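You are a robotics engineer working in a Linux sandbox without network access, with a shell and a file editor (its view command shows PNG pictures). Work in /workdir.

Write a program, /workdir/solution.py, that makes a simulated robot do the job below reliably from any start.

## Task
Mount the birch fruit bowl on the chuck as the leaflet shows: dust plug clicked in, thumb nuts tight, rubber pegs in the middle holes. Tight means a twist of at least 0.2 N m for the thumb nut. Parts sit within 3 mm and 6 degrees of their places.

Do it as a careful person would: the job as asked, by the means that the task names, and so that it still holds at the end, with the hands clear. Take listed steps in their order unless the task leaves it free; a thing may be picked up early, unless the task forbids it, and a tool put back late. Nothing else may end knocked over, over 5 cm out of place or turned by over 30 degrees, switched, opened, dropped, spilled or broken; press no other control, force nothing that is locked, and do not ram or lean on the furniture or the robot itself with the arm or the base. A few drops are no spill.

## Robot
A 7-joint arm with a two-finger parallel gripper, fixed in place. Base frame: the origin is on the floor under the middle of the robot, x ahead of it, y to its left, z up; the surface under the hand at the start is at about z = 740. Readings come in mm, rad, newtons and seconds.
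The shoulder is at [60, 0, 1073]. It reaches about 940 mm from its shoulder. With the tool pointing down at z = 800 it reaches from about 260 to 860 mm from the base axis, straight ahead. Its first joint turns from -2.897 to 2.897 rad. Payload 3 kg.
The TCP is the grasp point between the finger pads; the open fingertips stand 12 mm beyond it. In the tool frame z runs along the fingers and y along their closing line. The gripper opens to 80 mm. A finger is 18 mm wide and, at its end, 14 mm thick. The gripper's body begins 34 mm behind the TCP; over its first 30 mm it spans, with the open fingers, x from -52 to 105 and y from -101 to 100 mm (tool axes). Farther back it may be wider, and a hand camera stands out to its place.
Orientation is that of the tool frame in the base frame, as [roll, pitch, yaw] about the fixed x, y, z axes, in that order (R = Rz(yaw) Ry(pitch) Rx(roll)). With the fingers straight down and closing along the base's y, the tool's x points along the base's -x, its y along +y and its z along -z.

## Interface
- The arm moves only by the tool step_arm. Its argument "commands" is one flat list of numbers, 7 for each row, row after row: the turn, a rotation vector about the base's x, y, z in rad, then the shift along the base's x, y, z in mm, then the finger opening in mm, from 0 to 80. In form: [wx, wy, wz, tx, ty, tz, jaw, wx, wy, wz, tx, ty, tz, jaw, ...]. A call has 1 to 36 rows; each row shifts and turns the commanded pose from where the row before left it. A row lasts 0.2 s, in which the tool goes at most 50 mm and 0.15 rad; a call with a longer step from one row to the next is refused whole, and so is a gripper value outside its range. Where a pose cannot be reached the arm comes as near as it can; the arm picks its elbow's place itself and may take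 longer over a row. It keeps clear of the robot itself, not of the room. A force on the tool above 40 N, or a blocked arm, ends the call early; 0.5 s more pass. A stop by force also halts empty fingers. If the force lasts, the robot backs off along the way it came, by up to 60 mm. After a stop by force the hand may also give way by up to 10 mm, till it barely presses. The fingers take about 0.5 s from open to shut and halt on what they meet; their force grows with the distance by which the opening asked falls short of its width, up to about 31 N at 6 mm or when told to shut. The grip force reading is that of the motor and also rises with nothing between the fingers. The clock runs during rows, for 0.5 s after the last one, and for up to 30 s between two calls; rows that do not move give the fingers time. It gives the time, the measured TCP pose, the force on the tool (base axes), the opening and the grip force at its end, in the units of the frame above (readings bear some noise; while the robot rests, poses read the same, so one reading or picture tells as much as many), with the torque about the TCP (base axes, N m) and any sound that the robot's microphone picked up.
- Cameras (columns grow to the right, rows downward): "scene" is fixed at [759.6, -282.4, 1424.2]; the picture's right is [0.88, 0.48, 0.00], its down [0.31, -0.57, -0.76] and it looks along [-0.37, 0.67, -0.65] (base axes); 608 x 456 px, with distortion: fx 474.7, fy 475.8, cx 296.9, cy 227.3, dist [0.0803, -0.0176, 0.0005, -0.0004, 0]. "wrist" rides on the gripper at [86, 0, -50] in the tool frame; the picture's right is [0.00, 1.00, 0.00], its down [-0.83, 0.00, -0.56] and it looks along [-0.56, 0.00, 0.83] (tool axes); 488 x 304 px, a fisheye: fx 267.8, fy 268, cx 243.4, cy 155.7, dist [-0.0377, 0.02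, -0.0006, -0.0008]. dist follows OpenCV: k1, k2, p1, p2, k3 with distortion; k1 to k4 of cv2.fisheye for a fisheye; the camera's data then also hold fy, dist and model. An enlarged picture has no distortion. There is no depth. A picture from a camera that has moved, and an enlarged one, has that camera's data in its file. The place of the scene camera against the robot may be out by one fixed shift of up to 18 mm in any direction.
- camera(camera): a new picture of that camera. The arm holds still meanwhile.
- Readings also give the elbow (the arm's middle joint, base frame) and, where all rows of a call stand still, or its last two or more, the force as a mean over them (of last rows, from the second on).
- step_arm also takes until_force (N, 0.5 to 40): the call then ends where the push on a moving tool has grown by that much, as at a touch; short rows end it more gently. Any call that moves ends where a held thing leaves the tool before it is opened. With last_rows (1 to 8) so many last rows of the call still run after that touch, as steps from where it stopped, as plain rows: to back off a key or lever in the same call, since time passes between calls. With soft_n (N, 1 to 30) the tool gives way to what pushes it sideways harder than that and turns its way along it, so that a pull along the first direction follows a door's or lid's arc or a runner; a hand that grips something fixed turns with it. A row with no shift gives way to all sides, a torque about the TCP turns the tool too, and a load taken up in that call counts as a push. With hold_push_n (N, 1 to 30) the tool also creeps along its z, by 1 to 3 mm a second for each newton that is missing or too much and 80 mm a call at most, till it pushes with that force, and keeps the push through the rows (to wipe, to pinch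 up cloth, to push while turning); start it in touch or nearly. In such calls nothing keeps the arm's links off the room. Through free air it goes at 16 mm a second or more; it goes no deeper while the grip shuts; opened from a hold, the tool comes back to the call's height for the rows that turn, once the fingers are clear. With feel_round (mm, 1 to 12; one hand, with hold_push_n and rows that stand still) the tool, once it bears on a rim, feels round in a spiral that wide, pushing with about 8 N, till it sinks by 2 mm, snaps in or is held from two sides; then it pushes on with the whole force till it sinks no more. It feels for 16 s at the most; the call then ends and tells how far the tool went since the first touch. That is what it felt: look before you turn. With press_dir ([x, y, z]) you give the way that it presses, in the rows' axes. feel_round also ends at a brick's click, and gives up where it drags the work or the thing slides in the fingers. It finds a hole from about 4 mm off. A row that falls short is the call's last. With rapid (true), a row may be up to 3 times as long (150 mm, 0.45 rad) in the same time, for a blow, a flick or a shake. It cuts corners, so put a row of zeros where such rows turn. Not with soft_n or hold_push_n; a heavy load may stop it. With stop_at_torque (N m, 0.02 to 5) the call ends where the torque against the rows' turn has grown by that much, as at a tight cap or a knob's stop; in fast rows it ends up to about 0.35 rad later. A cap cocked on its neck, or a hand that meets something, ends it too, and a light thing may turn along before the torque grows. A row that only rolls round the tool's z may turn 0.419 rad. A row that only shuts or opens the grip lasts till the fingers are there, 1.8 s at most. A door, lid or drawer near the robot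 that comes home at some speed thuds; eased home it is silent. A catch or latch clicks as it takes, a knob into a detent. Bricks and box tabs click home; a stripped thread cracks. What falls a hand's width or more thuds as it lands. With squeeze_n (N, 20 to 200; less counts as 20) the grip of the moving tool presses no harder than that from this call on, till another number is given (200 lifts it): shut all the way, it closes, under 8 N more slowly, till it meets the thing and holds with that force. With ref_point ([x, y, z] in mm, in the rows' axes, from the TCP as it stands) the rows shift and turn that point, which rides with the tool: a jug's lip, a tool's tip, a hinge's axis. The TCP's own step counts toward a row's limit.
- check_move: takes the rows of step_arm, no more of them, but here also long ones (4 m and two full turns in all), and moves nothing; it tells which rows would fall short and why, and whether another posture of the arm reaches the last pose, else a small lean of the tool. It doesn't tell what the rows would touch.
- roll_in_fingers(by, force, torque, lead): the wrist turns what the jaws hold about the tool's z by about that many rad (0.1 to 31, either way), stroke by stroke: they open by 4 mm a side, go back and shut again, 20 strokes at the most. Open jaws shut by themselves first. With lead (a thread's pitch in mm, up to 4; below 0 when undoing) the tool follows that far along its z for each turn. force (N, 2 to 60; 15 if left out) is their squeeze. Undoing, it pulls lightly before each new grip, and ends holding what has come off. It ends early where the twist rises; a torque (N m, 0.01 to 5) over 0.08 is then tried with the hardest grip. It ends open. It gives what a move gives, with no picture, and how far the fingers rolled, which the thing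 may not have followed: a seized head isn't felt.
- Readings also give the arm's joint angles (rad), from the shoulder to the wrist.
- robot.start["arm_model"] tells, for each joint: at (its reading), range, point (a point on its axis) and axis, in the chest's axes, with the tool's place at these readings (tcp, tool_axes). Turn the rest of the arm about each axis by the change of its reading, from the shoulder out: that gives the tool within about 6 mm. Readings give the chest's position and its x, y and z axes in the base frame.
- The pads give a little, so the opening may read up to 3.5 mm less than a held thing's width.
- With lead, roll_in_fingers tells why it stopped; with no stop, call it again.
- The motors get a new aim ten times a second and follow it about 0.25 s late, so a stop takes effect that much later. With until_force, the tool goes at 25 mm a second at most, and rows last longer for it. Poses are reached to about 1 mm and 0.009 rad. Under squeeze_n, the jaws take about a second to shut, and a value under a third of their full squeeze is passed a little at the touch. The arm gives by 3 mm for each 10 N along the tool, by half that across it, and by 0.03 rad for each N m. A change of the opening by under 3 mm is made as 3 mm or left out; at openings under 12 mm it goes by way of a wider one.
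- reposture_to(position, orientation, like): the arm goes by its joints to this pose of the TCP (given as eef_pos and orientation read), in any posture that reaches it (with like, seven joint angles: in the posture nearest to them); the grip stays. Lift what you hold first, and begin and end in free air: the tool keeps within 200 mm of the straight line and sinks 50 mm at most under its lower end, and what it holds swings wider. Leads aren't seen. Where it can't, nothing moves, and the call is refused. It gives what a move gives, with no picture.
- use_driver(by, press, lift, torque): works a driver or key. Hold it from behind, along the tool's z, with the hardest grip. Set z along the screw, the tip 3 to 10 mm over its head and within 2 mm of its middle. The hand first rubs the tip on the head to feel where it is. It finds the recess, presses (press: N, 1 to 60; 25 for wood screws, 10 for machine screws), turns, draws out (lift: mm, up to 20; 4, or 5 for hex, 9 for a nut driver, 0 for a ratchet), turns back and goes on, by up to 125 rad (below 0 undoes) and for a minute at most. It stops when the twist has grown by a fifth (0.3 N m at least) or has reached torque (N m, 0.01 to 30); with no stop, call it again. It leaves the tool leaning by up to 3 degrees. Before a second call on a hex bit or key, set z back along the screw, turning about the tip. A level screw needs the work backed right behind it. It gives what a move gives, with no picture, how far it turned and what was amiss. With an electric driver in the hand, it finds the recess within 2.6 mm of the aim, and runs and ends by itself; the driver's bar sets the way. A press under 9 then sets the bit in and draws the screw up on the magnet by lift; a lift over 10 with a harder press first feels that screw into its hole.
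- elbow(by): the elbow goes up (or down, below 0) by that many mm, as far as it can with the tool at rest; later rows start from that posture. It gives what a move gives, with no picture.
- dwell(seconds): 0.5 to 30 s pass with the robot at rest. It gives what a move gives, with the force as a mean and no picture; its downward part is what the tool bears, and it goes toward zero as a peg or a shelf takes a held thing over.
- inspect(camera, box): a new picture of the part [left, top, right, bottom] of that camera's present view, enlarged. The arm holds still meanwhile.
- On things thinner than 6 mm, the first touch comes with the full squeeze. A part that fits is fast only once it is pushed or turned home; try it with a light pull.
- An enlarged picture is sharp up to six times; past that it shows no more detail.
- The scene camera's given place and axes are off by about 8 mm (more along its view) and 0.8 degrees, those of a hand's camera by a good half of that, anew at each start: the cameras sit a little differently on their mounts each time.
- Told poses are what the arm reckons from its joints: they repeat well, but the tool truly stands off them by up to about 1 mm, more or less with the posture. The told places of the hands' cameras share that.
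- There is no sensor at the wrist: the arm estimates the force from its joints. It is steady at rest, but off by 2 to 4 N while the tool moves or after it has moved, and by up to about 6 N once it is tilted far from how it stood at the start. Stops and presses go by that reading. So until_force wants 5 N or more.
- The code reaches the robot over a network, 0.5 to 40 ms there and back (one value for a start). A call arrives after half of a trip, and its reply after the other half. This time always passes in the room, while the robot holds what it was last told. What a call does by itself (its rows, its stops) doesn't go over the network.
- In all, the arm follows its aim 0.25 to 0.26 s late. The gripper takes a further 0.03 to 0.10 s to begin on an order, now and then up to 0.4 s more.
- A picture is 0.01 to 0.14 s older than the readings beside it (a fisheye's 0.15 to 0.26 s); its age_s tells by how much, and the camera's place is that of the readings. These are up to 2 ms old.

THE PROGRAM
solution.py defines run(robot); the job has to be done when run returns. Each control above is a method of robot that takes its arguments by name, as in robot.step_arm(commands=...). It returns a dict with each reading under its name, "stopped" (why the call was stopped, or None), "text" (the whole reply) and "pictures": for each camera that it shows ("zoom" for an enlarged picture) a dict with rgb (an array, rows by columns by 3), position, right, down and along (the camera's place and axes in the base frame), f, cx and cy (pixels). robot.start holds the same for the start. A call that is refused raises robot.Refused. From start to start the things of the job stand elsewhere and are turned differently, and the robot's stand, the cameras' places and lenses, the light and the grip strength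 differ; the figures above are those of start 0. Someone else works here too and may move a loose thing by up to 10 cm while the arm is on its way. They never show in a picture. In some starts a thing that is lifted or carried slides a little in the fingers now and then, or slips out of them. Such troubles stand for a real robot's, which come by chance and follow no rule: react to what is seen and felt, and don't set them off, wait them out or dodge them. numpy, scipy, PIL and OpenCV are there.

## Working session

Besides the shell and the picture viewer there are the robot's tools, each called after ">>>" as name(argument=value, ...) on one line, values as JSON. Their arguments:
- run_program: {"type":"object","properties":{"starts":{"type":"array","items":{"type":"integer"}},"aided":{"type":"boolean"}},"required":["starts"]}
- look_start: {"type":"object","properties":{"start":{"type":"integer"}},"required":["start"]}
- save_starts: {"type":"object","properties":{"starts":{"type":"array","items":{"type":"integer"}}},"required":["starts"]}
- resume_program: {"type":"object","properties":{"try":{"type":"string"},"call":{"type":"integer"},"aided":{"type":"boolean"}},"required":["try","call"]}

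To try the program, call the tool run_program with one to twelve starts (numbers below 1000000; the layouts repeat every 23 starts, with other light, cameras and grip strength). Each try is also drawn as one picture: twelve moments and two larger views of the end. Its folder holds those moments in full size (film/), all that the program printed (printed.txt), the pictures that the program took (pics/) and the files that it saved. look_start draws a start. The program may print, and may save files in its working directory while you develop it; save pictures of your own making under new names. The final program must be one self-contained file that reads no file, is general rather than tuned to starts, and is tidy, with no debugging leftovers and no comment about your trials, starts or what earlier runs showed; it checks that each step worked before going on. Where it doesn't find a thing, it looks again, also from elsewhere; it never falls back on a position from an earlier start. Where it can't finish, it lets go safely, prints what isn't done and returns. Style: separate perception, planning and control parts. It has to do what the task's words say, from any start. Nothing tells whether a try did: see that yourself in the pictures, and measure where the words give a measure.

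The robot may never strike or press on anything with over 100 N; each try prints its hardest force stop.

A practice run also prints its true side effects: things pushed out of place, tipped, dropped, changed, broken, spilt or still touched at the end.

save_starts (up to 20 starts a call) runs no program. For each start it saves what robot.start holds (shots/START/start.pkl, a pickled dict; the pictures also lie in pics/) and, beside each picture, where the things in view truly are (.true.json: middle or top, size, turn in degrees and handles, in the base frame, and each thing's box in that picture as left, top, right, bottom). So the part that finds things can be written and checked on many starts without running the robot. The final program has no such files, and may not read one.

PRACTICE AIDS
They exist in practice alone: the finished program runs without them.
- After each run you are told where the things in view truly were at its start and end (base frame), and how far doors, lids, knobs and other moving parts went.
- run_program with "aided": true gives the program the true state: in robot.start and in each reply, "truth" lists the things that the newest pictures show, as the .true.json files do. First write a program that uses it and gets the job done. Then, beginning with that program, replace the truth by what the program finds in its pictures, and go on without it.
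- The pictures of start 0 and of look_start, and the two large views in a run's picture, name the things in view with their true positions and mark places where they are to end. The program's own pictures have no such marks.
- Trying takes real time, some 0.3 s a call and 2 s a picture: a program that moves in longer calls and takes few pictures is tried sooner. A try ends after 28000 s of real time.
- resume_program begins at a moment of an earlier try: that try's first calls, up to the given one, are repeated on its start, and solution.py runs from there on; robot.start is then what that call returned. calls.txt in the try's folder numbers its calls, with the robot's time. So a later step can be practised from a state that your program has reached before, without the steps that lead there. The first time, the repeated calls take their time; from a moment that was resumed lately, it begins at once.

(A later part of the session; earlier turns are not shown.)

View /workdir/tmp/m.png

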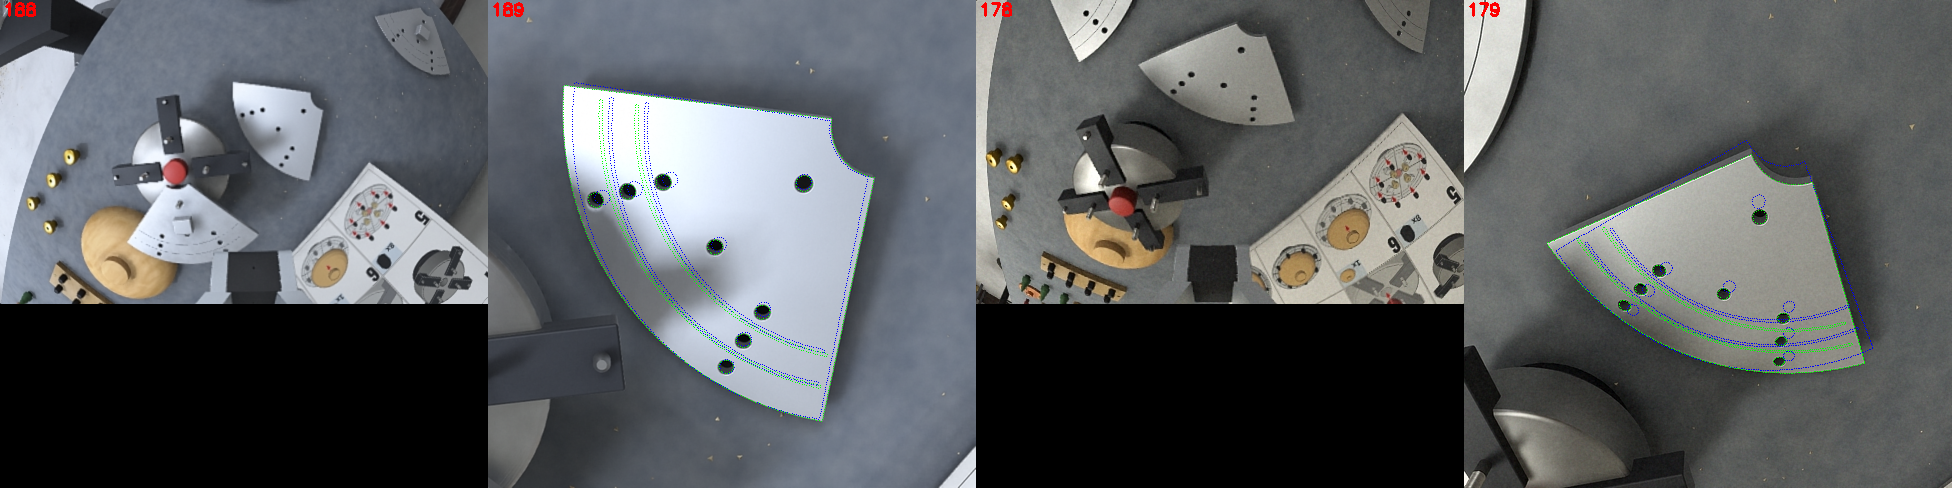

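```bash
cd /workdir; cat src/50_plan.py
```

```text
# ============================================================================
# Planning
# ============================================================================

UPPER_ARM, FOREARM, FOREARM_CRANK = 326.6, 392.8, 0.212
ARM_FOLDED, ARM_STRETCHED = 175.0, 711.0    # range of the wrist's distance from the shoulder
WRIST_BACK, WRIST_ASIDE = 207.0, 88.0       # the wrist's place against the TCP
WRIST_MIDDLE, WRIST_SWING = 0.785, 2.8      # range of wrist_angle
EASY_REACH = 500.0
PITCHES = (0.0, 0.15, -0.15, 0.3, -0.3, -0.4, 0.45, -0.5, 0.55, 0.65, 0.75, 0.85)
PITCH_COST = 25.0
TAKE_SLACK, LEAVE_SLACK = 16.0, 9.0         # opening beyond a part's width
ROUGH_SLACK = 13.0                          # what a part that is taken askew may measure beyond its width
HOVER = 55.0
CROSSING_HEIGHT = 75.0                      # over the table, for the hand and its load
HAND_BODY = [Solid(grown(corners, (5.0, 5.0, 3.0))) for corners in (
    box((-32, 32), (-102, 102), (-100, -34)), box((-52, 0), (-22, 22), (-100, -34)),
    box((32, 105), (-18, 18), (-100, -34)), lathe((65, -280), (65, -100), count=8))]

Spare = collections.namedtuple("Spare", "length swing bend")
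Transfer = collections.namedtuple("Transfer", "cost hand held way_out landing")


def hand_solids(opening):
    return HAND_BODY + [Solid(grown(piece, (1.5, 1.5, 0.0))) for piece in fingers(opening)]


def load_solids(kind, held):
    """A part as solids in the tool frame."""
    return [Solid(held(solid.corners)) for solid in kind.bulk]


def backed(hand, distance):
    return hand @ Pose((0.0, 0.0, -distance))


def wrist_angle(pose):
    """The tool's heading against its bearing from the shoulder, on the branch that the wrist can reach."""
    return wrap(pose.heading - bearing(pose.p - SHOULDER) - WRIST_MIDDLE) + WRIST_MIDDLE


def reach(poses):
    """What the arm, with its elbow up, has to spare at the worst of these tool poses.

    That is mm of reach, rad to the end of the wrist's swing, and rad to where
    the wrist is straight and may flip over.
    """
    axes = np.array([pose.R for pose in poses])
    along = axes[..., 2]
    flange = np.array([pose.p for pose in poses]) - WRIST_BACK * along - SHOULDER
    wrist = flange - WRIST_ASIDE * unit(flange * [1, 1, 0])
    for _ in range(3):
        stretch, outward = np.linalg.norm(wrist, axis=1), unit(wrist * [1, 1, 0])
        bend = np.arccos(np.clip((FOREARM ** 2 + stretch ** 2 - UPPER_ARM ** 2) / (2 * FOREARM * stretch), -1, 1))
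        slope = (np.arcsin(wrist[:, 2] / stretch) - bend - FOREARM_CRANK)[:, None]
        forearm = outward * np.cos(slope) + UP * np.sin(slope)
        hinge = unit(np.cross(forearm, along))
        hinge *= np.sign(np.cross(outward, hinge)[:, 2:])
        wrist = flange - WRIST_ASIDE * np.cross(along, hinge)
    swing = abs(wrap(angle_about(along, axes[..., 1], hinge) - WRIST_MIDDLE))
    return Spare(np.min([ARM_STRETCHED - stretch, 0.3 * (stretch - ARM_FOLDED)]),
                 WRIST_SWING - swing.max(), angle_about(np.cross(UP, outward), forearm, along).min())


def between(start, goal, step, angle_step=0.14):
    """Poses along the straight line to the goal; the wrist turns the way round that its range allows."""
    swing = wrist_angle(goal) - wrist_angle(start) + wrap(bearing(goal.p - SHOULDER) - bearing(start.p - SHOULDER))
    tip = Rotation.from_matrix(turn(-UP * swing) @ goal.R @ start.R.T).as_rotvec()
    count = int(max(1, np.ceil(np.linalg.norm(goal.p - start.p) / step), np.ceil((abs(swing) + np.linalg.norm(tip)) / angle_step)))
    return [Pose(start.p + (goal.p - start.p) * t, turn(UP * swing * t) @ turn(tip * t) @ start.R)
            for t in np.arange(1, count + 1) / count]


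def trace(path, *steps):
    return [pose for start, goal in zip(path, path[1:]) for pose in between(start, goal, *steps)]


class Room:
    """The free space over the bench."""

    FAR = 25.0

    def __init__(self, bench, without=None):
        self.points, self.table, self.shunned = bench.skin(without), bench.table, bench.shunned

    def gap(self, solids, pose):
        """The least distance, up to FAR, from the solids at this pose to anything on the bench, or to its top."""
        corners = pose(np.concatenate([solid.corners for solid in solids]))
        points = (self.within(self.points, corners) - pose.p) @ pose.R
        gaps = [solid.distance(self.within(points, solid.corners)).min(initial=self.FAR) for solid in solids]
        return min(*gaps, corners[:, 2].min() - self.table)

    def within(self, points, corners):
        for axis in (2, 1, 0):
            along = points[:, axis]
            points = points[(along > corners[:, axis].min() - self.FAR) & (along < corners[:, axis].max() + self.FAR)]
        return points

    def passable(self, solids, poses, margin=0.0):
        return reach(poses).length > -2.0 and all(self.gap(solids, pose) > margin for pose in poses)


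def plan_route(room, solids, start, goal):
    """Poses that lead up, across and down to the goal, no higher than is needed; None if there are none."""
    lowest = max(start.p[2], goal.p[2])
    if apart(start.p, goal.p) > 60.0:
        hang = max(pose.p[2] - pose(solid.corners)[:, 2].min() for solid in solids for pose in (start, goal))
        lowest = max(lowest, room.table + CROSSING_HEIGHT + hang)
    for margin, height, pull in itertools.product((18.0, 3.0), lowest + np.arange(0.0, 330.0, 20.0), (0.0, 1.0)):
        first, last = (pose.raised(height - pose.p[2]) for pose in (start, goal))
        across = [first, *between(first, last, 20.0)]
        middle = across[len(across) // 2]
        outward = (middle.p - SHOULDER) * [1, 1, 0]
        middle = middle.moved(pull * (EASY_REACH * unit(outward) - outward))
        if room.passable(solids, trace([first, middle, last], 20.0), margin):
            return [first, middle, last, goal] if room.passable(solids, between(last, goal, 20.0)) else None
    return None


def plan_way_out(room, solids, hand):
    """Poses that bring a gripped part to where it can rise freely, or None."""
    shifts = [np.zeros(3), *(polar(distance, angle) for distance in (25, 50, 80, 120) for angle in np.arange(12) * np.pi / 6)]
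    for shift, rise in itertools.product(shifts, (12.0, 22.0, 6.0, 30.0)):
        way = [hand.raised(rise), hand.raised(rise).moved(shift)]
        if room.passable(solids, trace([*way, way[1].raised(110.0)], 12.0), 3.0):
            return way
    return None


def opening_for(part):
    return part.kind.width + TAKE_SLACK + 6.0 * part.tipped


def hand_on(part, heading, pitch):
    """The tool pose that pinches a part near the fingertips, which stay clear of its foot and of what it lies on."""
    hand, tips = backed(Pose.tool(part.spot, heading, pitch), 6.0), box((-9, 9), (0,), (12,))
    axis = part.pose.R[:, 2]
    if abs(axis @ hand.R[:, 1]) < 0.2:
        hand = hand.moved(axis * max(0.0, part.kind.floor - (part.pose.inverse() @ hand)(tips)[:, 2].min()))
    else:
        hand = hand.moved(np.concatenate(part.corners()).mean(axis=0) - part.spot)
    return hand.raised(max(0.0, part.bottom + 2.5 - hand(tips)[:, 2].min()))


def grips(part, pitch, rough):
    """Tool poses that take a part, each with the part's pose in the tool frame and a cost.

    For a rough move a plate or a toppled part may be taken askew: the closing
    fingers swing it more or less into line.
    """
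    if part.kind is PLATES:
        return [(hand_on(part, heading + skew, pitch), hand_on(part, heading, pitch).inverse() @ part.pose, 120.0 * abs(skew))
                for heading in part.pose.yaw + QUARTERS for skew in ((0.0, 0.35, -0.35) if rough else (0.0,))]
    hands = [(hand_on(part, part.tipped * bearing(part.pose.R[:, 2]) + step * np.pi / 12, pitch), part.tipped and step % 12 > 0)
             for step in range(24)]
    return [(hand, hand.inverse() @ part.pose, 40.0 * askew) for hand, askew in hands if rough or not askew]


def awkwardness(room, solids, hand):
    """How unfit a tool pose is for taking or leaving a part; infinite if the hand can't get there and away."""
    approach = [*(backed(hand, distance) for distance in np.linspace(0.0, HOVER, 4)),
                *(backed(hand, HOVER).raised(height) for height in (30.0, 70.0))]
    spare = reach(approach)
    if spare.length < 0 or spare.swing < -0.7 or spare.bend < -1.25 or not room.passable(solids, approach):
        return np.inf
    shortfalls = (15.0 - room.gap(HAND_BODY, hand), 8.0 - room.gap(solids[len(HAND_BODY):], hand.raised(6.0)),
                  0.5 * (15.0 - spare.length), 30.0 * (0.25 - spare.swing), 15.0 * (0.25 - spare.bend))
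    mishaps = sum(apart(bad.p, hand.p) < 50 and np.linalg.norm(bad.turn_to(hand)) < 0.3 for bad in room.shunned)
    return np.maximum(shortfalls, 0.0).sum() + abs(wrist_angle(hand) - 0.3) + 20.0 * mishaps


def seat_landings(bench, part):
    """For a given hold on the part, the tool poses that leave it in a free seat, each after its cost."""
    seats = bench.free_seats(part.kind) if part.upright or part.kind is PEGS else []
    spins = [0.0] if part.kind is PLATES else np.arange(16) * np.pi / 8

    def landings(held):
        for (rank, seat), spin in itertools.product(enumerate(seats), spins):
            hand = seat @ Pose.level((0, 0, 0), spin) @ held.inverse()
            yield 12.0 * rank / len(seats) + 60.0 * max(0.0, np.pi - hand.lean - 0.9), hand

    return landings


def lie_cost(part):
    """The cost of letting a part go at its lean: for its fall to rest, and for the moves that it then takes to right it."""
    lies = ((0.0, part.kind.steady), (np.pi / 2, 0.5), (np.pi, 0.3))
    return min(((120.0 + 30.0 * part.rests) * moves + 150.0 * abs(part.pose.lean - lean)
                for moves, (lean, safe) in enumerate(lies) if abs(part.pose.lean - lean) < safe), default=np.inf)


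def table_landings(bench, part):
    """The same for free places on the table. What stays lying is left with its head away from the arm, handy for righting."""
    spots = rest_spots(bench, part)

    def landings(held):
        options = [(Part(part.kind, Pose.tool((0, 0, 0), 0.0, pitch) @ held, part.rests), pitch) for pitch in PITCHES]
        for left, pitch in sorted(options, key=lambda option: lie_cost(option[0]))[:4]:
            cost, foot = lie_cost(left), np.r_[left.spot[:2], left.bottom]
            for (rank, spot), heading in itertools.product(enumerate(spots), np.arange(16) * np.pi / 8):
                astray = abs(wrap(heading + bearing(left.pose.R[:, 2]) - bearing(spot - SHOULDER))) * (left.pose.lean > 0.4)
                yield cost + 3.0 * rank + 10.0 * astray, Pose.tool(spot - turn(UP * heading) @ foot, heading, pitch)

    return landings


def rest_spots(bench, part):
    """Free places on the table from which a part is easily taken again, the best first."""
    known = Solid(grown(np.concatenate(bench.footprints), (0, 0, 100.0)))
    spots = lattice(np.arange(-BENCH_RADIUS, BENCH_RADIUS, 15.0)).reshape(-1, 3) + bench.chuck.p - UP * JAW_HEIGHT
    size = apart(part.kind.body, part.kind.pinch).max()
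    spots = spots[(known.distance(spots) < -0.5 * size - 6.0) & (apart(spots, bench.chuck.p) > PLATE_RADIUS + 90)]
    free = cKDTree(bench.skin(part)[:, :2]).query(spots[:, :2])[0] - size
    costs = (0.15 * apart(spots, part.spot) + 0.4 * np.maximum(abs(apart(spots, SHOULDER) - EASY_REACH) - 150, 0)
             - np.minimum(free, 40.0 if part.upright else 90.0) - 0.3 * np.minimum(apart(spots, bench.chuck.p), 260.0))
    spots = [spots[index] for index in np.argsort(costs) if free[index] > 6.0]
    room, solids, chosen = Room(bench, part), hand_solids(opening_for(part)), []

    def allows_righting(spot):
        return awkwardness(room, solids, Pose.tool(spot + UP * 21.0, bearing(spot - SHOULDER), 0.75)) < 30.0

    for spot in itertools.chain([] if part.upright else filter(allows_righting, spots), spots):
        if all(apart(spot, other) > 40 for other in chosen):
            chosen.append(spot)
            if len(chosen) == 4:
                break
    return chosen


def plan_landing(room, kind, landings):
    """The handiest of these landings, as its cost and its tool pose."""
    solids, least, best = hand_solids(kind.width + LEAVE_SLACK), np.inf, None
    for cost, hand in landings:
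        if cost < least and (cost := cost + awkwardness(room, solids, hand)) < least:
            least, best = cost, hand
    return least, best


def plan_transfer(bench, part, destination, tool):
    """The handiest way to take a part and leave it, by seat_landings or table_landings; None if there is none.

    Grips like the tool's present pose are preferred.
    """
    kind, room, landings = part.kind, Room(bench, part), destination(bench, part)
    taking, holding = hand_solids(opening_for(part)), hand_solids(kind.width)
    best = Transfer(np.inf, None, None, None, None)
    for pitch in PITCHES:
        if PITCH_COST * abs(pitch) >= best.cost:
            break
        options = [(cost + PITCH_COST * abs(pitch) + awkwardness(room, taking, hand) + np.linalg.norm(tool.turn_to(hand)) ** 0.5,
                    hand, held) for hand, held, cost in grips(part, pitch, destination is table_landings)]
        extra = None
        for cost, hand, held in sorted(options, key=lambda option: option[0])[:6]:
            if cost >= best.cost:
                break
            if extra is None or kind is PLATES or part.tipped:
                extra, landing = plan_landing(room, kind, landings(held))
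            way_out = cost + extra < best.cost and plan_way_out(room, holding + load_solids(kind, held), hand)
            if way_out:
                best = Transfer(cost + extra, hand, held, way_out, landing)
    return best if best.hand else None


def plan_carry(bench, part, plan):
    """The poses by which a transfer goes on from its way out to over its landing."""
    solids = hand_solids(part.kind.width) + load_solids(part.kind, plan.held)
    return plan_route(Room(bench, part), solids, plan.way_out[-1], plan.landing.raised(30.0)) or []


def parts_in_the_way(bench, part, seat, tool):
    """The loose parts that would be much harder to take once this part and the others of its kind are on the chuck."""
    def cost(bench, other):
        plan = plan_transfer(bench, other, table_landings, tool)
        return plan.cost if plan else np.inf

    def future(other):
        return bench.dressed(part, [seat] if other.kind is part.kind else bench.free_seats(part.kind))

    return [other for other in bench.loose if other is not part and not other.rested
            and apart(other.spot, bench.chuck.p) < PLATE_RADIUS + 130 and cost(future(other), other) >= cost(bench, other) + 20.0]


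def plan_clearing(bench, part, tool):
    """What to set aside to get at a part: itself if it can be taken, else a neighbour or a plate that has no nut yet."""
    if plan_transfer(bench, part, table_landings, tool):
        return None if part.rested else part
    nuts = [nut.spot for nut in bench.mounted if nut.kind is NUTS]
    bare = [plate for plate in bench.mounted if plate.kind is PLATES and all(apart(nut, plate.spot) > 40 for nut in nuts)]
    near = [other for other in bench.loose + bare if other.kind is not PEGS and not other.rested
            and 0 < apart(other.spot, part.spot) < 170]
    near.sort(key=lambda other: apart(other.spot, part.spot))
    if not plan_transfer(bench.without(*near), part, table_landings, tool):
        return None
    return next((other for other in near if plan_transfer(bench, other, table_landings, tool)), None)


def plan_next(bench, kind, tool):
    """The part to move next to get this kind onto the chuck, or None, and where to: seat_landings or table_landings."""
    for bowl in bench.mounted:
        if bowl.kind is BOWLS:
            return bowl, table_landings
    parts = sorted((part for part in bench.loose if part.kind is kind),
                   key=lambda part: -apart(part.spot, SHOULDER) if kind is PEGS else apart(part.spot, bench.chuck.p))
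    for bearable, part in itertools.product((50.0, np.inf), parts):
        direct = plan_transfer(bench, part, seat_landings, tool)
        if direct is None or direct.cost > 30.0 and not part.rested:
            aside = kind is not PEGS and plan_transfer(bench, part, table_landings, tool)
            if aside and (direct is None or aside.cost < direct.cost - 20.0):
                return part, table_landings
        if direct is None and kind is NUTS and (other := plan_clearing(bench, part, tool)):
            return other, table_landings
        if direct and direct.cost < bearable:
            for other in parts_in_the_way(bench, part, direct.landing @ direct.held, tool) if kind is PLATES else []:
                if other := plan_clearing(bench, other, tool):
                    return other, table_landings
            return part, seat_landings
    # A toppled peg goes in only with the hand tilted far over, which not every seat allows: another peg makes room.
    for other in sorted(bench.mounted, key=lambda other: apart(other.spot, SHOULDER)):
        if other.kind is kind is PEGS and plan_transfer(bench.without(other), parts[0], seat_landings, tool):
            return other, seat_landings
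    return plan_clearing(bench, parts[0], tool), table_landings


def aimed_at(lens, point, heading, distance, pitch):
    """The tool pose that has the point in the middle of the hand camera's picture."""
    pose = Pose.tool((0, 0, 0), heading, pitch)
    return Pose(point - (pose @ lens)([0.0, 0.0, distance]), pose.R)


def plan_station(lens, point, height, side=0.0):
    """A tool pose from which the hand camera looks down on a point from this height."""
    heading = bearing(point - SHOULDER) + side
    poses = [aimed_at(lens, point, heading, height / np.cos(0.59 - pitch), pitch) for pitch in (0.3, 0.45, 0.15, 0.0, -0.15)]
    return max(poses, key=lambda pose: min(reach([pose]).length, 10.0))


def plan_vantages(room, lens, point, distance):
    """Tool poses on several sides of a point from which the hand camera has a clear, slanting view of it."""
    ahead, vantages = bearing(point - SHOULDER), []

    def suits(pose):
        line_of_sight = Solid(grown([(pose @ lens).p, point + UP * 5.0], 3.0))
        return min(reach([pose])) > 0 and room.passable(hand_solids(80.0), [pose], 15.0) and room.gap([line_of_sight], Pose()) > 0

    for side in (0.0, 1.3, -1.1, 2.6):
        poses = (aimed_at(lens, point, ahead + side, distance, pitch) for pitch in (0.0, 0.2, -0.2, 0.4))
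        vantages += itertools.islice(filter(suits, poses), 1)
    return vantages
```

```bash
cd /workdir; cat src/60_arm.py src/70_job.py
```

```text
# ============================================================================
# Control: the arm, its gripper and its cameras
# ============================================================================

WRIST_PLAY = 0.013


class Arm:
    """Moves the tool by measured poses and keeps the latest readings."""

    def __init__(self, robot):
        self.robot = robot
        self.reading = robot.start
        self.opening = 80.0
        self.mount = Pose()
        self.at_rest = True
        self.asked = self.pose
        self.first_view = View(robot.camera(camera="wrist")["pictures"]["wrist"])
        self.told_lens = self.pose.inverse() @ self.first_view.camera

    @property
    def pose(self):
        return Pose(self.reading["eef_pos"], Rotation.from_euler("xyz", self.reading["orientation"]).as_matrix())

    @property
    def width(self):
        return self.reading["width"]

    @property
    def heard(self):
        return "heard:" in self.reading["text"]

    def run(self, steps, openings=None, **options):
        """Runs rows of (turn, shift). Returns why they ended early, or None."""
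        rows = np.column_stack([steps, openings or [self.opening] * len(steps)]).tolist()
        for first in range(0, len(rows), 36):
            self.reading = self.robot.step_arm(commands=sum(rows[first:first + 36], []), **options)
            self.at_rest = not np.any(rows[-1][:6])
            if "out of reach" in self.reading["text"]:
                return "out of reach"
            if self.reading["stopped"]:
                return self.reading["stopped"]
        return None

    def move(self, *goals, step=40.0, rest=2, **options):
        """Goes through the poses on straight lines, `step` mm a row."""
        poses = [self.pose]
        if np.linalg.norm(poses[0].turn_to(self.asked)) < WRIST_PLAY:
            poses = [Pose(poses[0].p, self.asked.R)]
        for goal in goals:
            poses += between(poses[-1], goal, step)
        self.asked = poses[-1]
        steps = [np.r_[a.turn_to(b), b.p - a.p] for a, b in zip(poses, poses[1:])]
        return self.run(steps + [np.zeros(6)] * rest, **options)

    def can_follow(self, *goals):
        """Whether the arm, from its present posture, gets through these poses with no joint coming to its end."""
        poses = [self.pose, *trace([self.pose, *goals], np.inf, 0.5)]
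        rows = [np.r_[a.turn_to(b), b.p - a.p, self.opening] for a, b in zip(poses, poses[1:])]
        return "at its end" not in self.robot.check_move(commands=np.ravel(rows[:36]).tolist())["text"]

    def spin(self, angle, step, sink=0.0, **options):
        """Turns about the vertical, after one row for the fingers."""
        count = int(np.ceil(abs(angle) / step))
        self.asked = self.asked.moved(np.zeros(3), UP * angle)
        return self.run([np.zeros(6)] + [np.r_[UP * angle, -UP * sink] / count] * count, **options)

    def raise_elbow(self):
        """Brings the elbow back up where turning the hand has swung it aside."""
        if abs(self.reading["joint angles"][2]) > 0.45:
            self.reading, self.at_rest = self.robot.elbow(by=150), False

    def wait(self, rows=2, **options):
        return self.run([np.zeros(6)] * rows, **options)

    def grip(self, *openings):
        """Takes the fingers through these openings, one after the other."""
        self.opening = openings[-1]
        self.wait(len(openings) + 1, openings=[*openings, self.opening])

    def look(self, points=None):
        """A picture from the hand, enlarged to hold the points if any are given."""
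        if not self.at_rest:
            self.wait(1)
        if points is None:
            picture = self.robot.camera(camera="wrist")["pictures"]["wrist"]
        else:
            picture = self.robot.inspect(camera="wrist", box=self.box_round(points))["pictures"]["zoom"]
        view = View(picture, [self.pose(grown(piece, 1.2)) for piece in fingers(self.width)])
        return view.placed(Pose(self.pose(self.told_lens.p), view.camera.R) @ self.mount)

    def look_at(self, *parts, margin=20.0):
        return self.look(grown(np.concatenate([corners for part in parts for corners in part.corners()]), margin))

    def box_round(self, points):
        view = self.first_view.placed(self.pose @ self.lens)
        pixels, size = view.project(points), np.array(view.rgb.shape[1::-1])
        low, high = np.clip(pixels.min(axis=0), 0, size), np.clip(pixels.max(axis=0), 0, size)
        half = np.maximum(high - low, 60) / 2
        middle = np.clip((low + high) / 2, half, size - half)
        return [int(round(v)) for v in (*(middle - half), *(middle + half))]

    @property
    def lens(self):
        """The hand camera's pose in the tool frame."""
        return self.told_lens @ self.mount

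# ============================================================================
# Control: the job
# ============================================================================

TOUCH = 7.0                 # N
STROKE = 4.6                # the wrist's turn for each new grip on a nut
NUT_STROKES = 10            # six turns of thread, and the rest with the pads slipping on the seated nut
TIGHT = 0.2                 # N m
SEAT_PLAY = 2.5
MOST_TROUBLES, MOST_STEPS = 8, 80


class Job:
    """Takes the parts to the chuck one by one, checks each, and sorts out what goes wrong."""

    def __init__(self, robot):
        self.arm = Arm(robot)
        self.bench = None
        self.aim = self.arm.pose
        self.load, self.held = None, None
        self.lost = []
        self.troubles = 0   # since the last part went on

    def run(self):
        bench = self.bench = map_bench(self.arm)
        most_mounted = 0
        for _ in range(MOST_STEPS):
            try:
                self.tidy_up()
                kinds = bench.outstanding()
                if kinds in ([], [BOWLS]):
                    self.check_pegs()
                if not kinds:
                    return
                self.advance(kinds[0])
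            except Trouble as trouble:
                print(f"Trouble: {trouble}.")
                bench.shunned.append(self.aim)
                self.troubles += 1
                if self.troubles == MOST_TROUBLES:
                    break
            if len(bench.mounted) > most_mounted:
                most_mounted, self.troubles = len(bench.mounted), 0
        raise Trouble("too many tries have failed")

    def advance(self, kind):
        """Mounts one part of this kind, or sets one aside that can't go straight on or is in the way."""
        if not any(part.kind is kind for part in self.bench.loose) and not self.search(kind):
            raise Trouble(f"a {kind.name} was not found")
        for part, seat in itertools.product(self.bench.loose, self.bench.free_seats(kind) if kind.proud else []):
            if part.kind is kind and apart(part.pose.p, seat.p) < 4.0 and part.pose.p[2] < seat.p[2] + 3.0:
                return self.drive_home(part, seat.raised(-kind.proud))
        part, destination = plan_next(self.bench, kind, self.arm.pose)
        if part is None:
            stuck = [part for part in self.bench.loose if part.kind is kind]
            raise self.lose(stuck[self.troubles % len(stuck)], "can't be taken where it seems to lie")
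        landing = self.take(part, destination)
        if destination is table_landings:
            self.set_aside(landing)
        else:
            self.put_on_chuck(landing @ self.held)

    # ---- moving about

    def move(self, *goals, **options):
        stopped = self.arm.move(*goals, **options)
        self.check_load()
        return stopped

    def check_load(self):
        if self.load and self.arm.width < self.load.kind.width - 5.0:
            part, self.load = self.load, None
            part.pose = Pose(self.bench.ground(self.arm.pose.p, -UP)) @ Pose(part.kind.middle * [-1, -1, 0])
            raise self.lose(part, "slipped out of the fingers")

    def travel(self, goal, onward=()):
        """Goes to a pose by a free route, if the arm can follow that and then go on through the onward poses."""
        solids = hand_solids(max(self.arm.width, self.arm.opening))
        solids += load_solids(self.load.kind, self.held) if self.load else []
        self.aim, route = goal, plan_route(Room(self.bench), solids, self.arm.pose, goal)
        if route is None:
            raise Trouble("there is no free way")
        if not self.arm.can_follow(*route, *onward):
            self.bench.shunned += onward[-1:]
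            raise Trouble("a joint of the arm would come to its end on the way")
        if stopped := self.move(*route):
            raise Trouble(f"the arm stopped on its way: {stopped}")
        self.arm.raise_elbow()

    def tour(self, stations):
        """Goes to one station after the other, leaving out those that the hand can't get to."""
        for station in stations:
            try:
                self.travel(station)
            except Trouble:
                continue
            yield station

    def back_off(self):
        self.move(backed(self.arm.pose, HOVER), step=25.0)

    # ---- finding parts again

    def lose(self, part, what):
        self.bench.remove(part)
        self.lost.append(part)
        return Trouble(f"a {part.kind.name} {what}")

    def tidy_up(self):
        """After a trouble: sets down what is still held, and looks for what has gone from its place."""
        if self.load:
            _, landing = plan_landing(Room(self.bench), self.load.kind, table_landings(self.bench, self.load)(self.held))
            if landing is None:
                raise Trouble("there is no free place on the table")
            self.set_aside(landing)
        while self.lost:
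            part = self.lost.pop()
            vantages = collections.deque(plan_vantages(Room(self.bench), self.arm.lens, part.middle, 320.0))
            vantages.rotate(1 - self.troubles)
            self.search(part.kind, vantages)

    def search(self, kind, nearby=()):
        """Looks from the nearby stations and then all over the bench, till a part of this kind turns up."""
        bench, missing, offset = self.bench, self.bench.missing(kind), wrap(0.1 * self.troubles, 0.45)
        stations = [*nearby, *survey_stations(self.arm, bench.chuck, offset),
                    *plan_vantages(Room(bench), self.arm.lens, bench.chuck.p + UP * 75.0, 320.0),
                    *survey_stations(self.arm, bench.chuck, -0.1 - offset)]
        for _ in self.tour(stations if missing else []):
            scan(self.arm, bench, [kind], any_lie=True)
            if bench.missing(kind) < missing:
                return True
        return False

    # ---- taking and leaving

    def line_up(self, part, destination):
        """Brings the open hand over a part, as seen from close by, and returns the plan for taking it."""
        arm, seen = self.arm, False
        for _ in range(5):
            arm.opening = opening_for(part)
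            plan = plan_transfer(self.bench, part, destination, arm.pose)
            if plan is None:
                raise Trouble(f"a {part.kind.name} can't be taken as it lies")
            hover = backed(plan.hand, HOVER)
            if seen and apart(hover.p, arm.pose.p) < 15 and np.linalg.norm(hover.turn_to(arm.pose)) < 0.3:
                return plan
            self.travel(hover, onward=[plan.hand, *plan.way_out, *plan_carry(self.bench, part, plan)])
            seen = self.bench.sight(arm.look_at(part), part)
            if not seen:
                raise self.lose(part, "is no longer where it was seen")
        raise Trouble(f"no settled way was found to take a {part.kind.name}")

    def take(self, part, destination):
        """Takes a part and lifts it clear. Returns the tool pose at which to leave it."""
        arm, width, plan = self.arm, part.kind.width, self.line_up(part, destination)
        self.move(backed(plan.hand, HOVER - 15.0), plan.hand, step=12.0, until_force=TOUCH)
        if np.linalg.norm(arm.pose.p - plan.hand.p) > 3.5:
            self.back_off()
            raise Trouble(f"the hand stopped short of a {part.kind.name}")
        arm.grip(width + 12.0, width + 8.0, width + 4.0, width, 0.0)
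        if not -3.0 < arm.width - width < (ROUGH_SLACK if destination is table_landings else 3.0):
            arm.grip(opening_for(part))
            self.back_off()
            raise Trouble(f"the fingers did not shut on a {part.kind.name}")
        self.bench.remove(part)
        slip = plan.hand.inverse()(arm.pose.p) * [1, 0, 1]
        self.load, self.held = part, Pose(plan.held.p - slip, plan.held.R)
        self.move(*plan.way_out, step=12.0, rest=0)
        return plan.landing

    def lower(self, hand, clearance):
        """Lowers the load gently from this far above a tool pose till it rests. Returns by how much it fell short."""
        self.move(hand.raised(clearance), step=5.0, rest=1)
        self.move(hand.raised(-1.5), step=2.0, until_force=TOUCH)
        return self.arm.pose.p[2] - hand.p[2]

    def let_go(self):
        part, self.load = self.load, None
        part.pose = self.arm.pose @ self.held
        self.arm.grip(self.arm.width + LEAVE_SLACK)
        self.back_off()
        return part

    def set_aside(self, landing):
        self.travel(landing.raised(30.0))
        self.lower(landing.raised(-3.0), 15.0)
        part = self.let_go()
        if not self.bench.sight(self.arm.look_at(part), part):
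            raise self.lose(part, "did not stay where it was set down")
        part.rests += 1
        self.bench.loose.append(part)

    def insert(self, goal, depth):
        """Lines the load up with its seat by sight and lowers it in. Returns by how much it fell short."""
        arm, part = self.arm, self.load
        self.travel(goal.raised(depth + 14.0) @ self.held.inverse())
        part.pose = arm.pose @ self.held
        view = arm.look_at(part, Part(part.kind, goal), margin=max(15.0, 45.0 - part.kind.radius))
        pose = sight_held(view, part, arm.pose)
        if pose is None:
            raise Trouble(f"a {part.kind.name} is not seen between the fingers")
        part.pose, self.held = pose, arm.pose.inverse() @ pose
        hand = self.bench.sight_seat(view, Part(part.kind, goal), part.corners()) @ goal @ self.held.inverse()
        # The bowl isn't felt in: its rim would prise the pegs out.
        if self.lower(hand, depth + 3.0) > 1.2 and part.kind is not BOWLS:
            arm.wait(3, hold_push_n=10, feel_round=3, press_dir=[0, 0, -1])
            self.check_load()
        return arm.pose.p[2] - hand.p[2]

    def put_on_chuck(self, goal):
        kind = self.load.kind
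        depth = kind.mouth - kind.proud
        for nudge in [np.zeros(3), *polar(0.8, 2.4 * np.arange(6))]:
            if self.insert(goal.moved(nudge), depth) < min(4.5, 0.6 * depth):
                break
            self.move(self.arm.pose.raised(depth + 10.0), step=15.0)
        else:
            raise Trouble(f"a {kind.name} does not go into its place")
        part = self.let_go()
        part.pose = goal
        self.bench.loose.append(part)
        self.drive_home(part, goal.raised(-kind.proud))

    # ---- making fast and checking

    def sits_at(self, part, seat):
        """Looks whether a part sits in its seat, and from other sides too before it is taken not to."""
        found = None
        vantages = plan_vantages(Room(self.bench, part), self.arm.lens, part.middle, 170.0)
        for _ in itertools.chain([self.arm.pose], self.tour(vantages)):
            pose = self.bench.sight_placed(self.arm.look_at(part, margin=max(15.0, 45.0 - part.kind.radius)), part)
            if pose is None:
                continue
            offset = pose(part.kind.middle) - seat(part.kind.middle)
            if offset[2] < SEAT_PLAY and apart(offset, 0.0) < SEAT_PLAY and Part(part.kind, pose).upright:
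                return True
            if found:
                break
            found = pose
        if found is None:
            raise self.lose(part, "is not in its place")
        part.pose = found
        return False

    def drive_home(self, part, seat):
        """Presses or screws a part home as its kind needs, and enters it as mounted once it is seen to sit there."""
        make_fast = {PLUGS: self.press_down, NUTS: self.screw_down, PEGS: self.press_down}.get(part.kind)
        seated = self.sits_at(part, part.pose) and not part.kind.proud
        if not seated and make_fast:
            make_fast(part, seat)
            part.pose = seat
            seated = self.sits_at(part, seat)
        if not seated:
            raise Trouble(f"a {part.kind.name} does not sit right")
        self.bench.remove(part)
        self.bench.mounted.append(Part(part.kind, seat))

    def check_pegs(self):
        """Makes sure that all pegs are still in their seats."""
        for peg in [part for part in self.bench.mounted if part.kind is PEGS]:
            if not self.sits_at(peg, peg.pose):
                self.bench.remove(peg)
                self.bench.loose.append(peg)
                raise Trouble("a rubber peg has been knocked askew")

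    def press_down(self, part, seat):
        """Presses on a part's top with the shut fingertips."""
        arm, top = self.arm, part.kind.body[:, 2].max()
        room, solids = Room(self.bench, part), hand_solids(0.0)
        homes = [Pose.tool(seat.p + UP * (top + 12.0), heading) for heading in np.arange(16) * np.pi / 8]
        home = min(homes, key=lambda pose: awkwardness(room, solids, pose) + np.linalg.norm(arm.pose.turn_to(pose)))
        arm.opening = 0.0
        self.travel(home.raised(35.0))
        self.move(home.raised(part.kind.mouth + 3.0), step=15.0, rest=1)
        for force in (20.0, 31.0):
            self.move(home.raised(-2.0 - force / 2.5), step=1.5, until_force=force)
            if arm.heard:
                break
        self.move(home.raised(30.0), step=30.0, rest=0)
        arm.opening = part.kind.width + TAKE_SLACK
        self.move(home.raised(HOVER - 10.0), rest=3)

    def screw_down(self, part, seat):
        """Turns a nut clockwise by more than its thread is long, and on till it holds the wrist back twice running."""
        start = Pose.tool(seat.p + UP * 30.0, bearing(seat.p - SHOULDER) + WRIST_MIDDLE + STROKE / 2)
        self.arm.opening = NUTS.width + LEAVE_SLACK
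        self.travel(start.raised(35.0))
        self.move(start, step=12.0, until_force=TOUCH)
        for count in range(1, NUT_STROKES + 6):
            self.stroke(start, STROKE)
            if count >= NUT_STROKES and all(self.stroke(start, 1.6, stop_at_torque=TIGHT) for _ in range(2)):
                self.back_off()
                return
        self.back_off()
        raise Trouble("a thumb nut does not come tight")

    def stroke(self, start, angle, **options):
        """Grips, turns clockwise, lets go and turns back. Returns why the turn ended early, or None."""
        arm = self.arm
        arm.opening = 0.0
        stopped = arm.spin(-angle, 0.385, sink=angle / (2 * np.pi), **options)
        arm.opening = NUTS.width + LEAVE_SLACK
        arm.spin(wrist_angle(start) - wrist_angle(arm.pose), 0.385)
        arm.move(start, rest=0)
        return stopped

    # ---- the end

    def withdraw(self):
        """Sets down anything still held and brings the open hand clear."""
        try:
            if self.load:
                self.tidy_up()
        except Trouble:
            if self.load:
                self.arm.move(self.arm.pose.raised(self.bench.table - self.arm.pose.p[2]), until_force=TOUCH)
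        self.arm.grip(min(80.0, self.arm.width + TAKE_SLACK))
        self.arm.move(self.arm.pose.raised(80.0))


def run(robot):
    job = Job(robot)
    try:
        job.run()
        print("The bowl is mounted.")
    except (Trouble, robot.Refused) as trouble:
        undone = job.bench.outstanding() if job.bench else KINDS
        print(f"Stopped: {trouble}. Not done: {', '.join(kind.name for kind in undone) or 'the last check'}.")
    job.withdraw()
```

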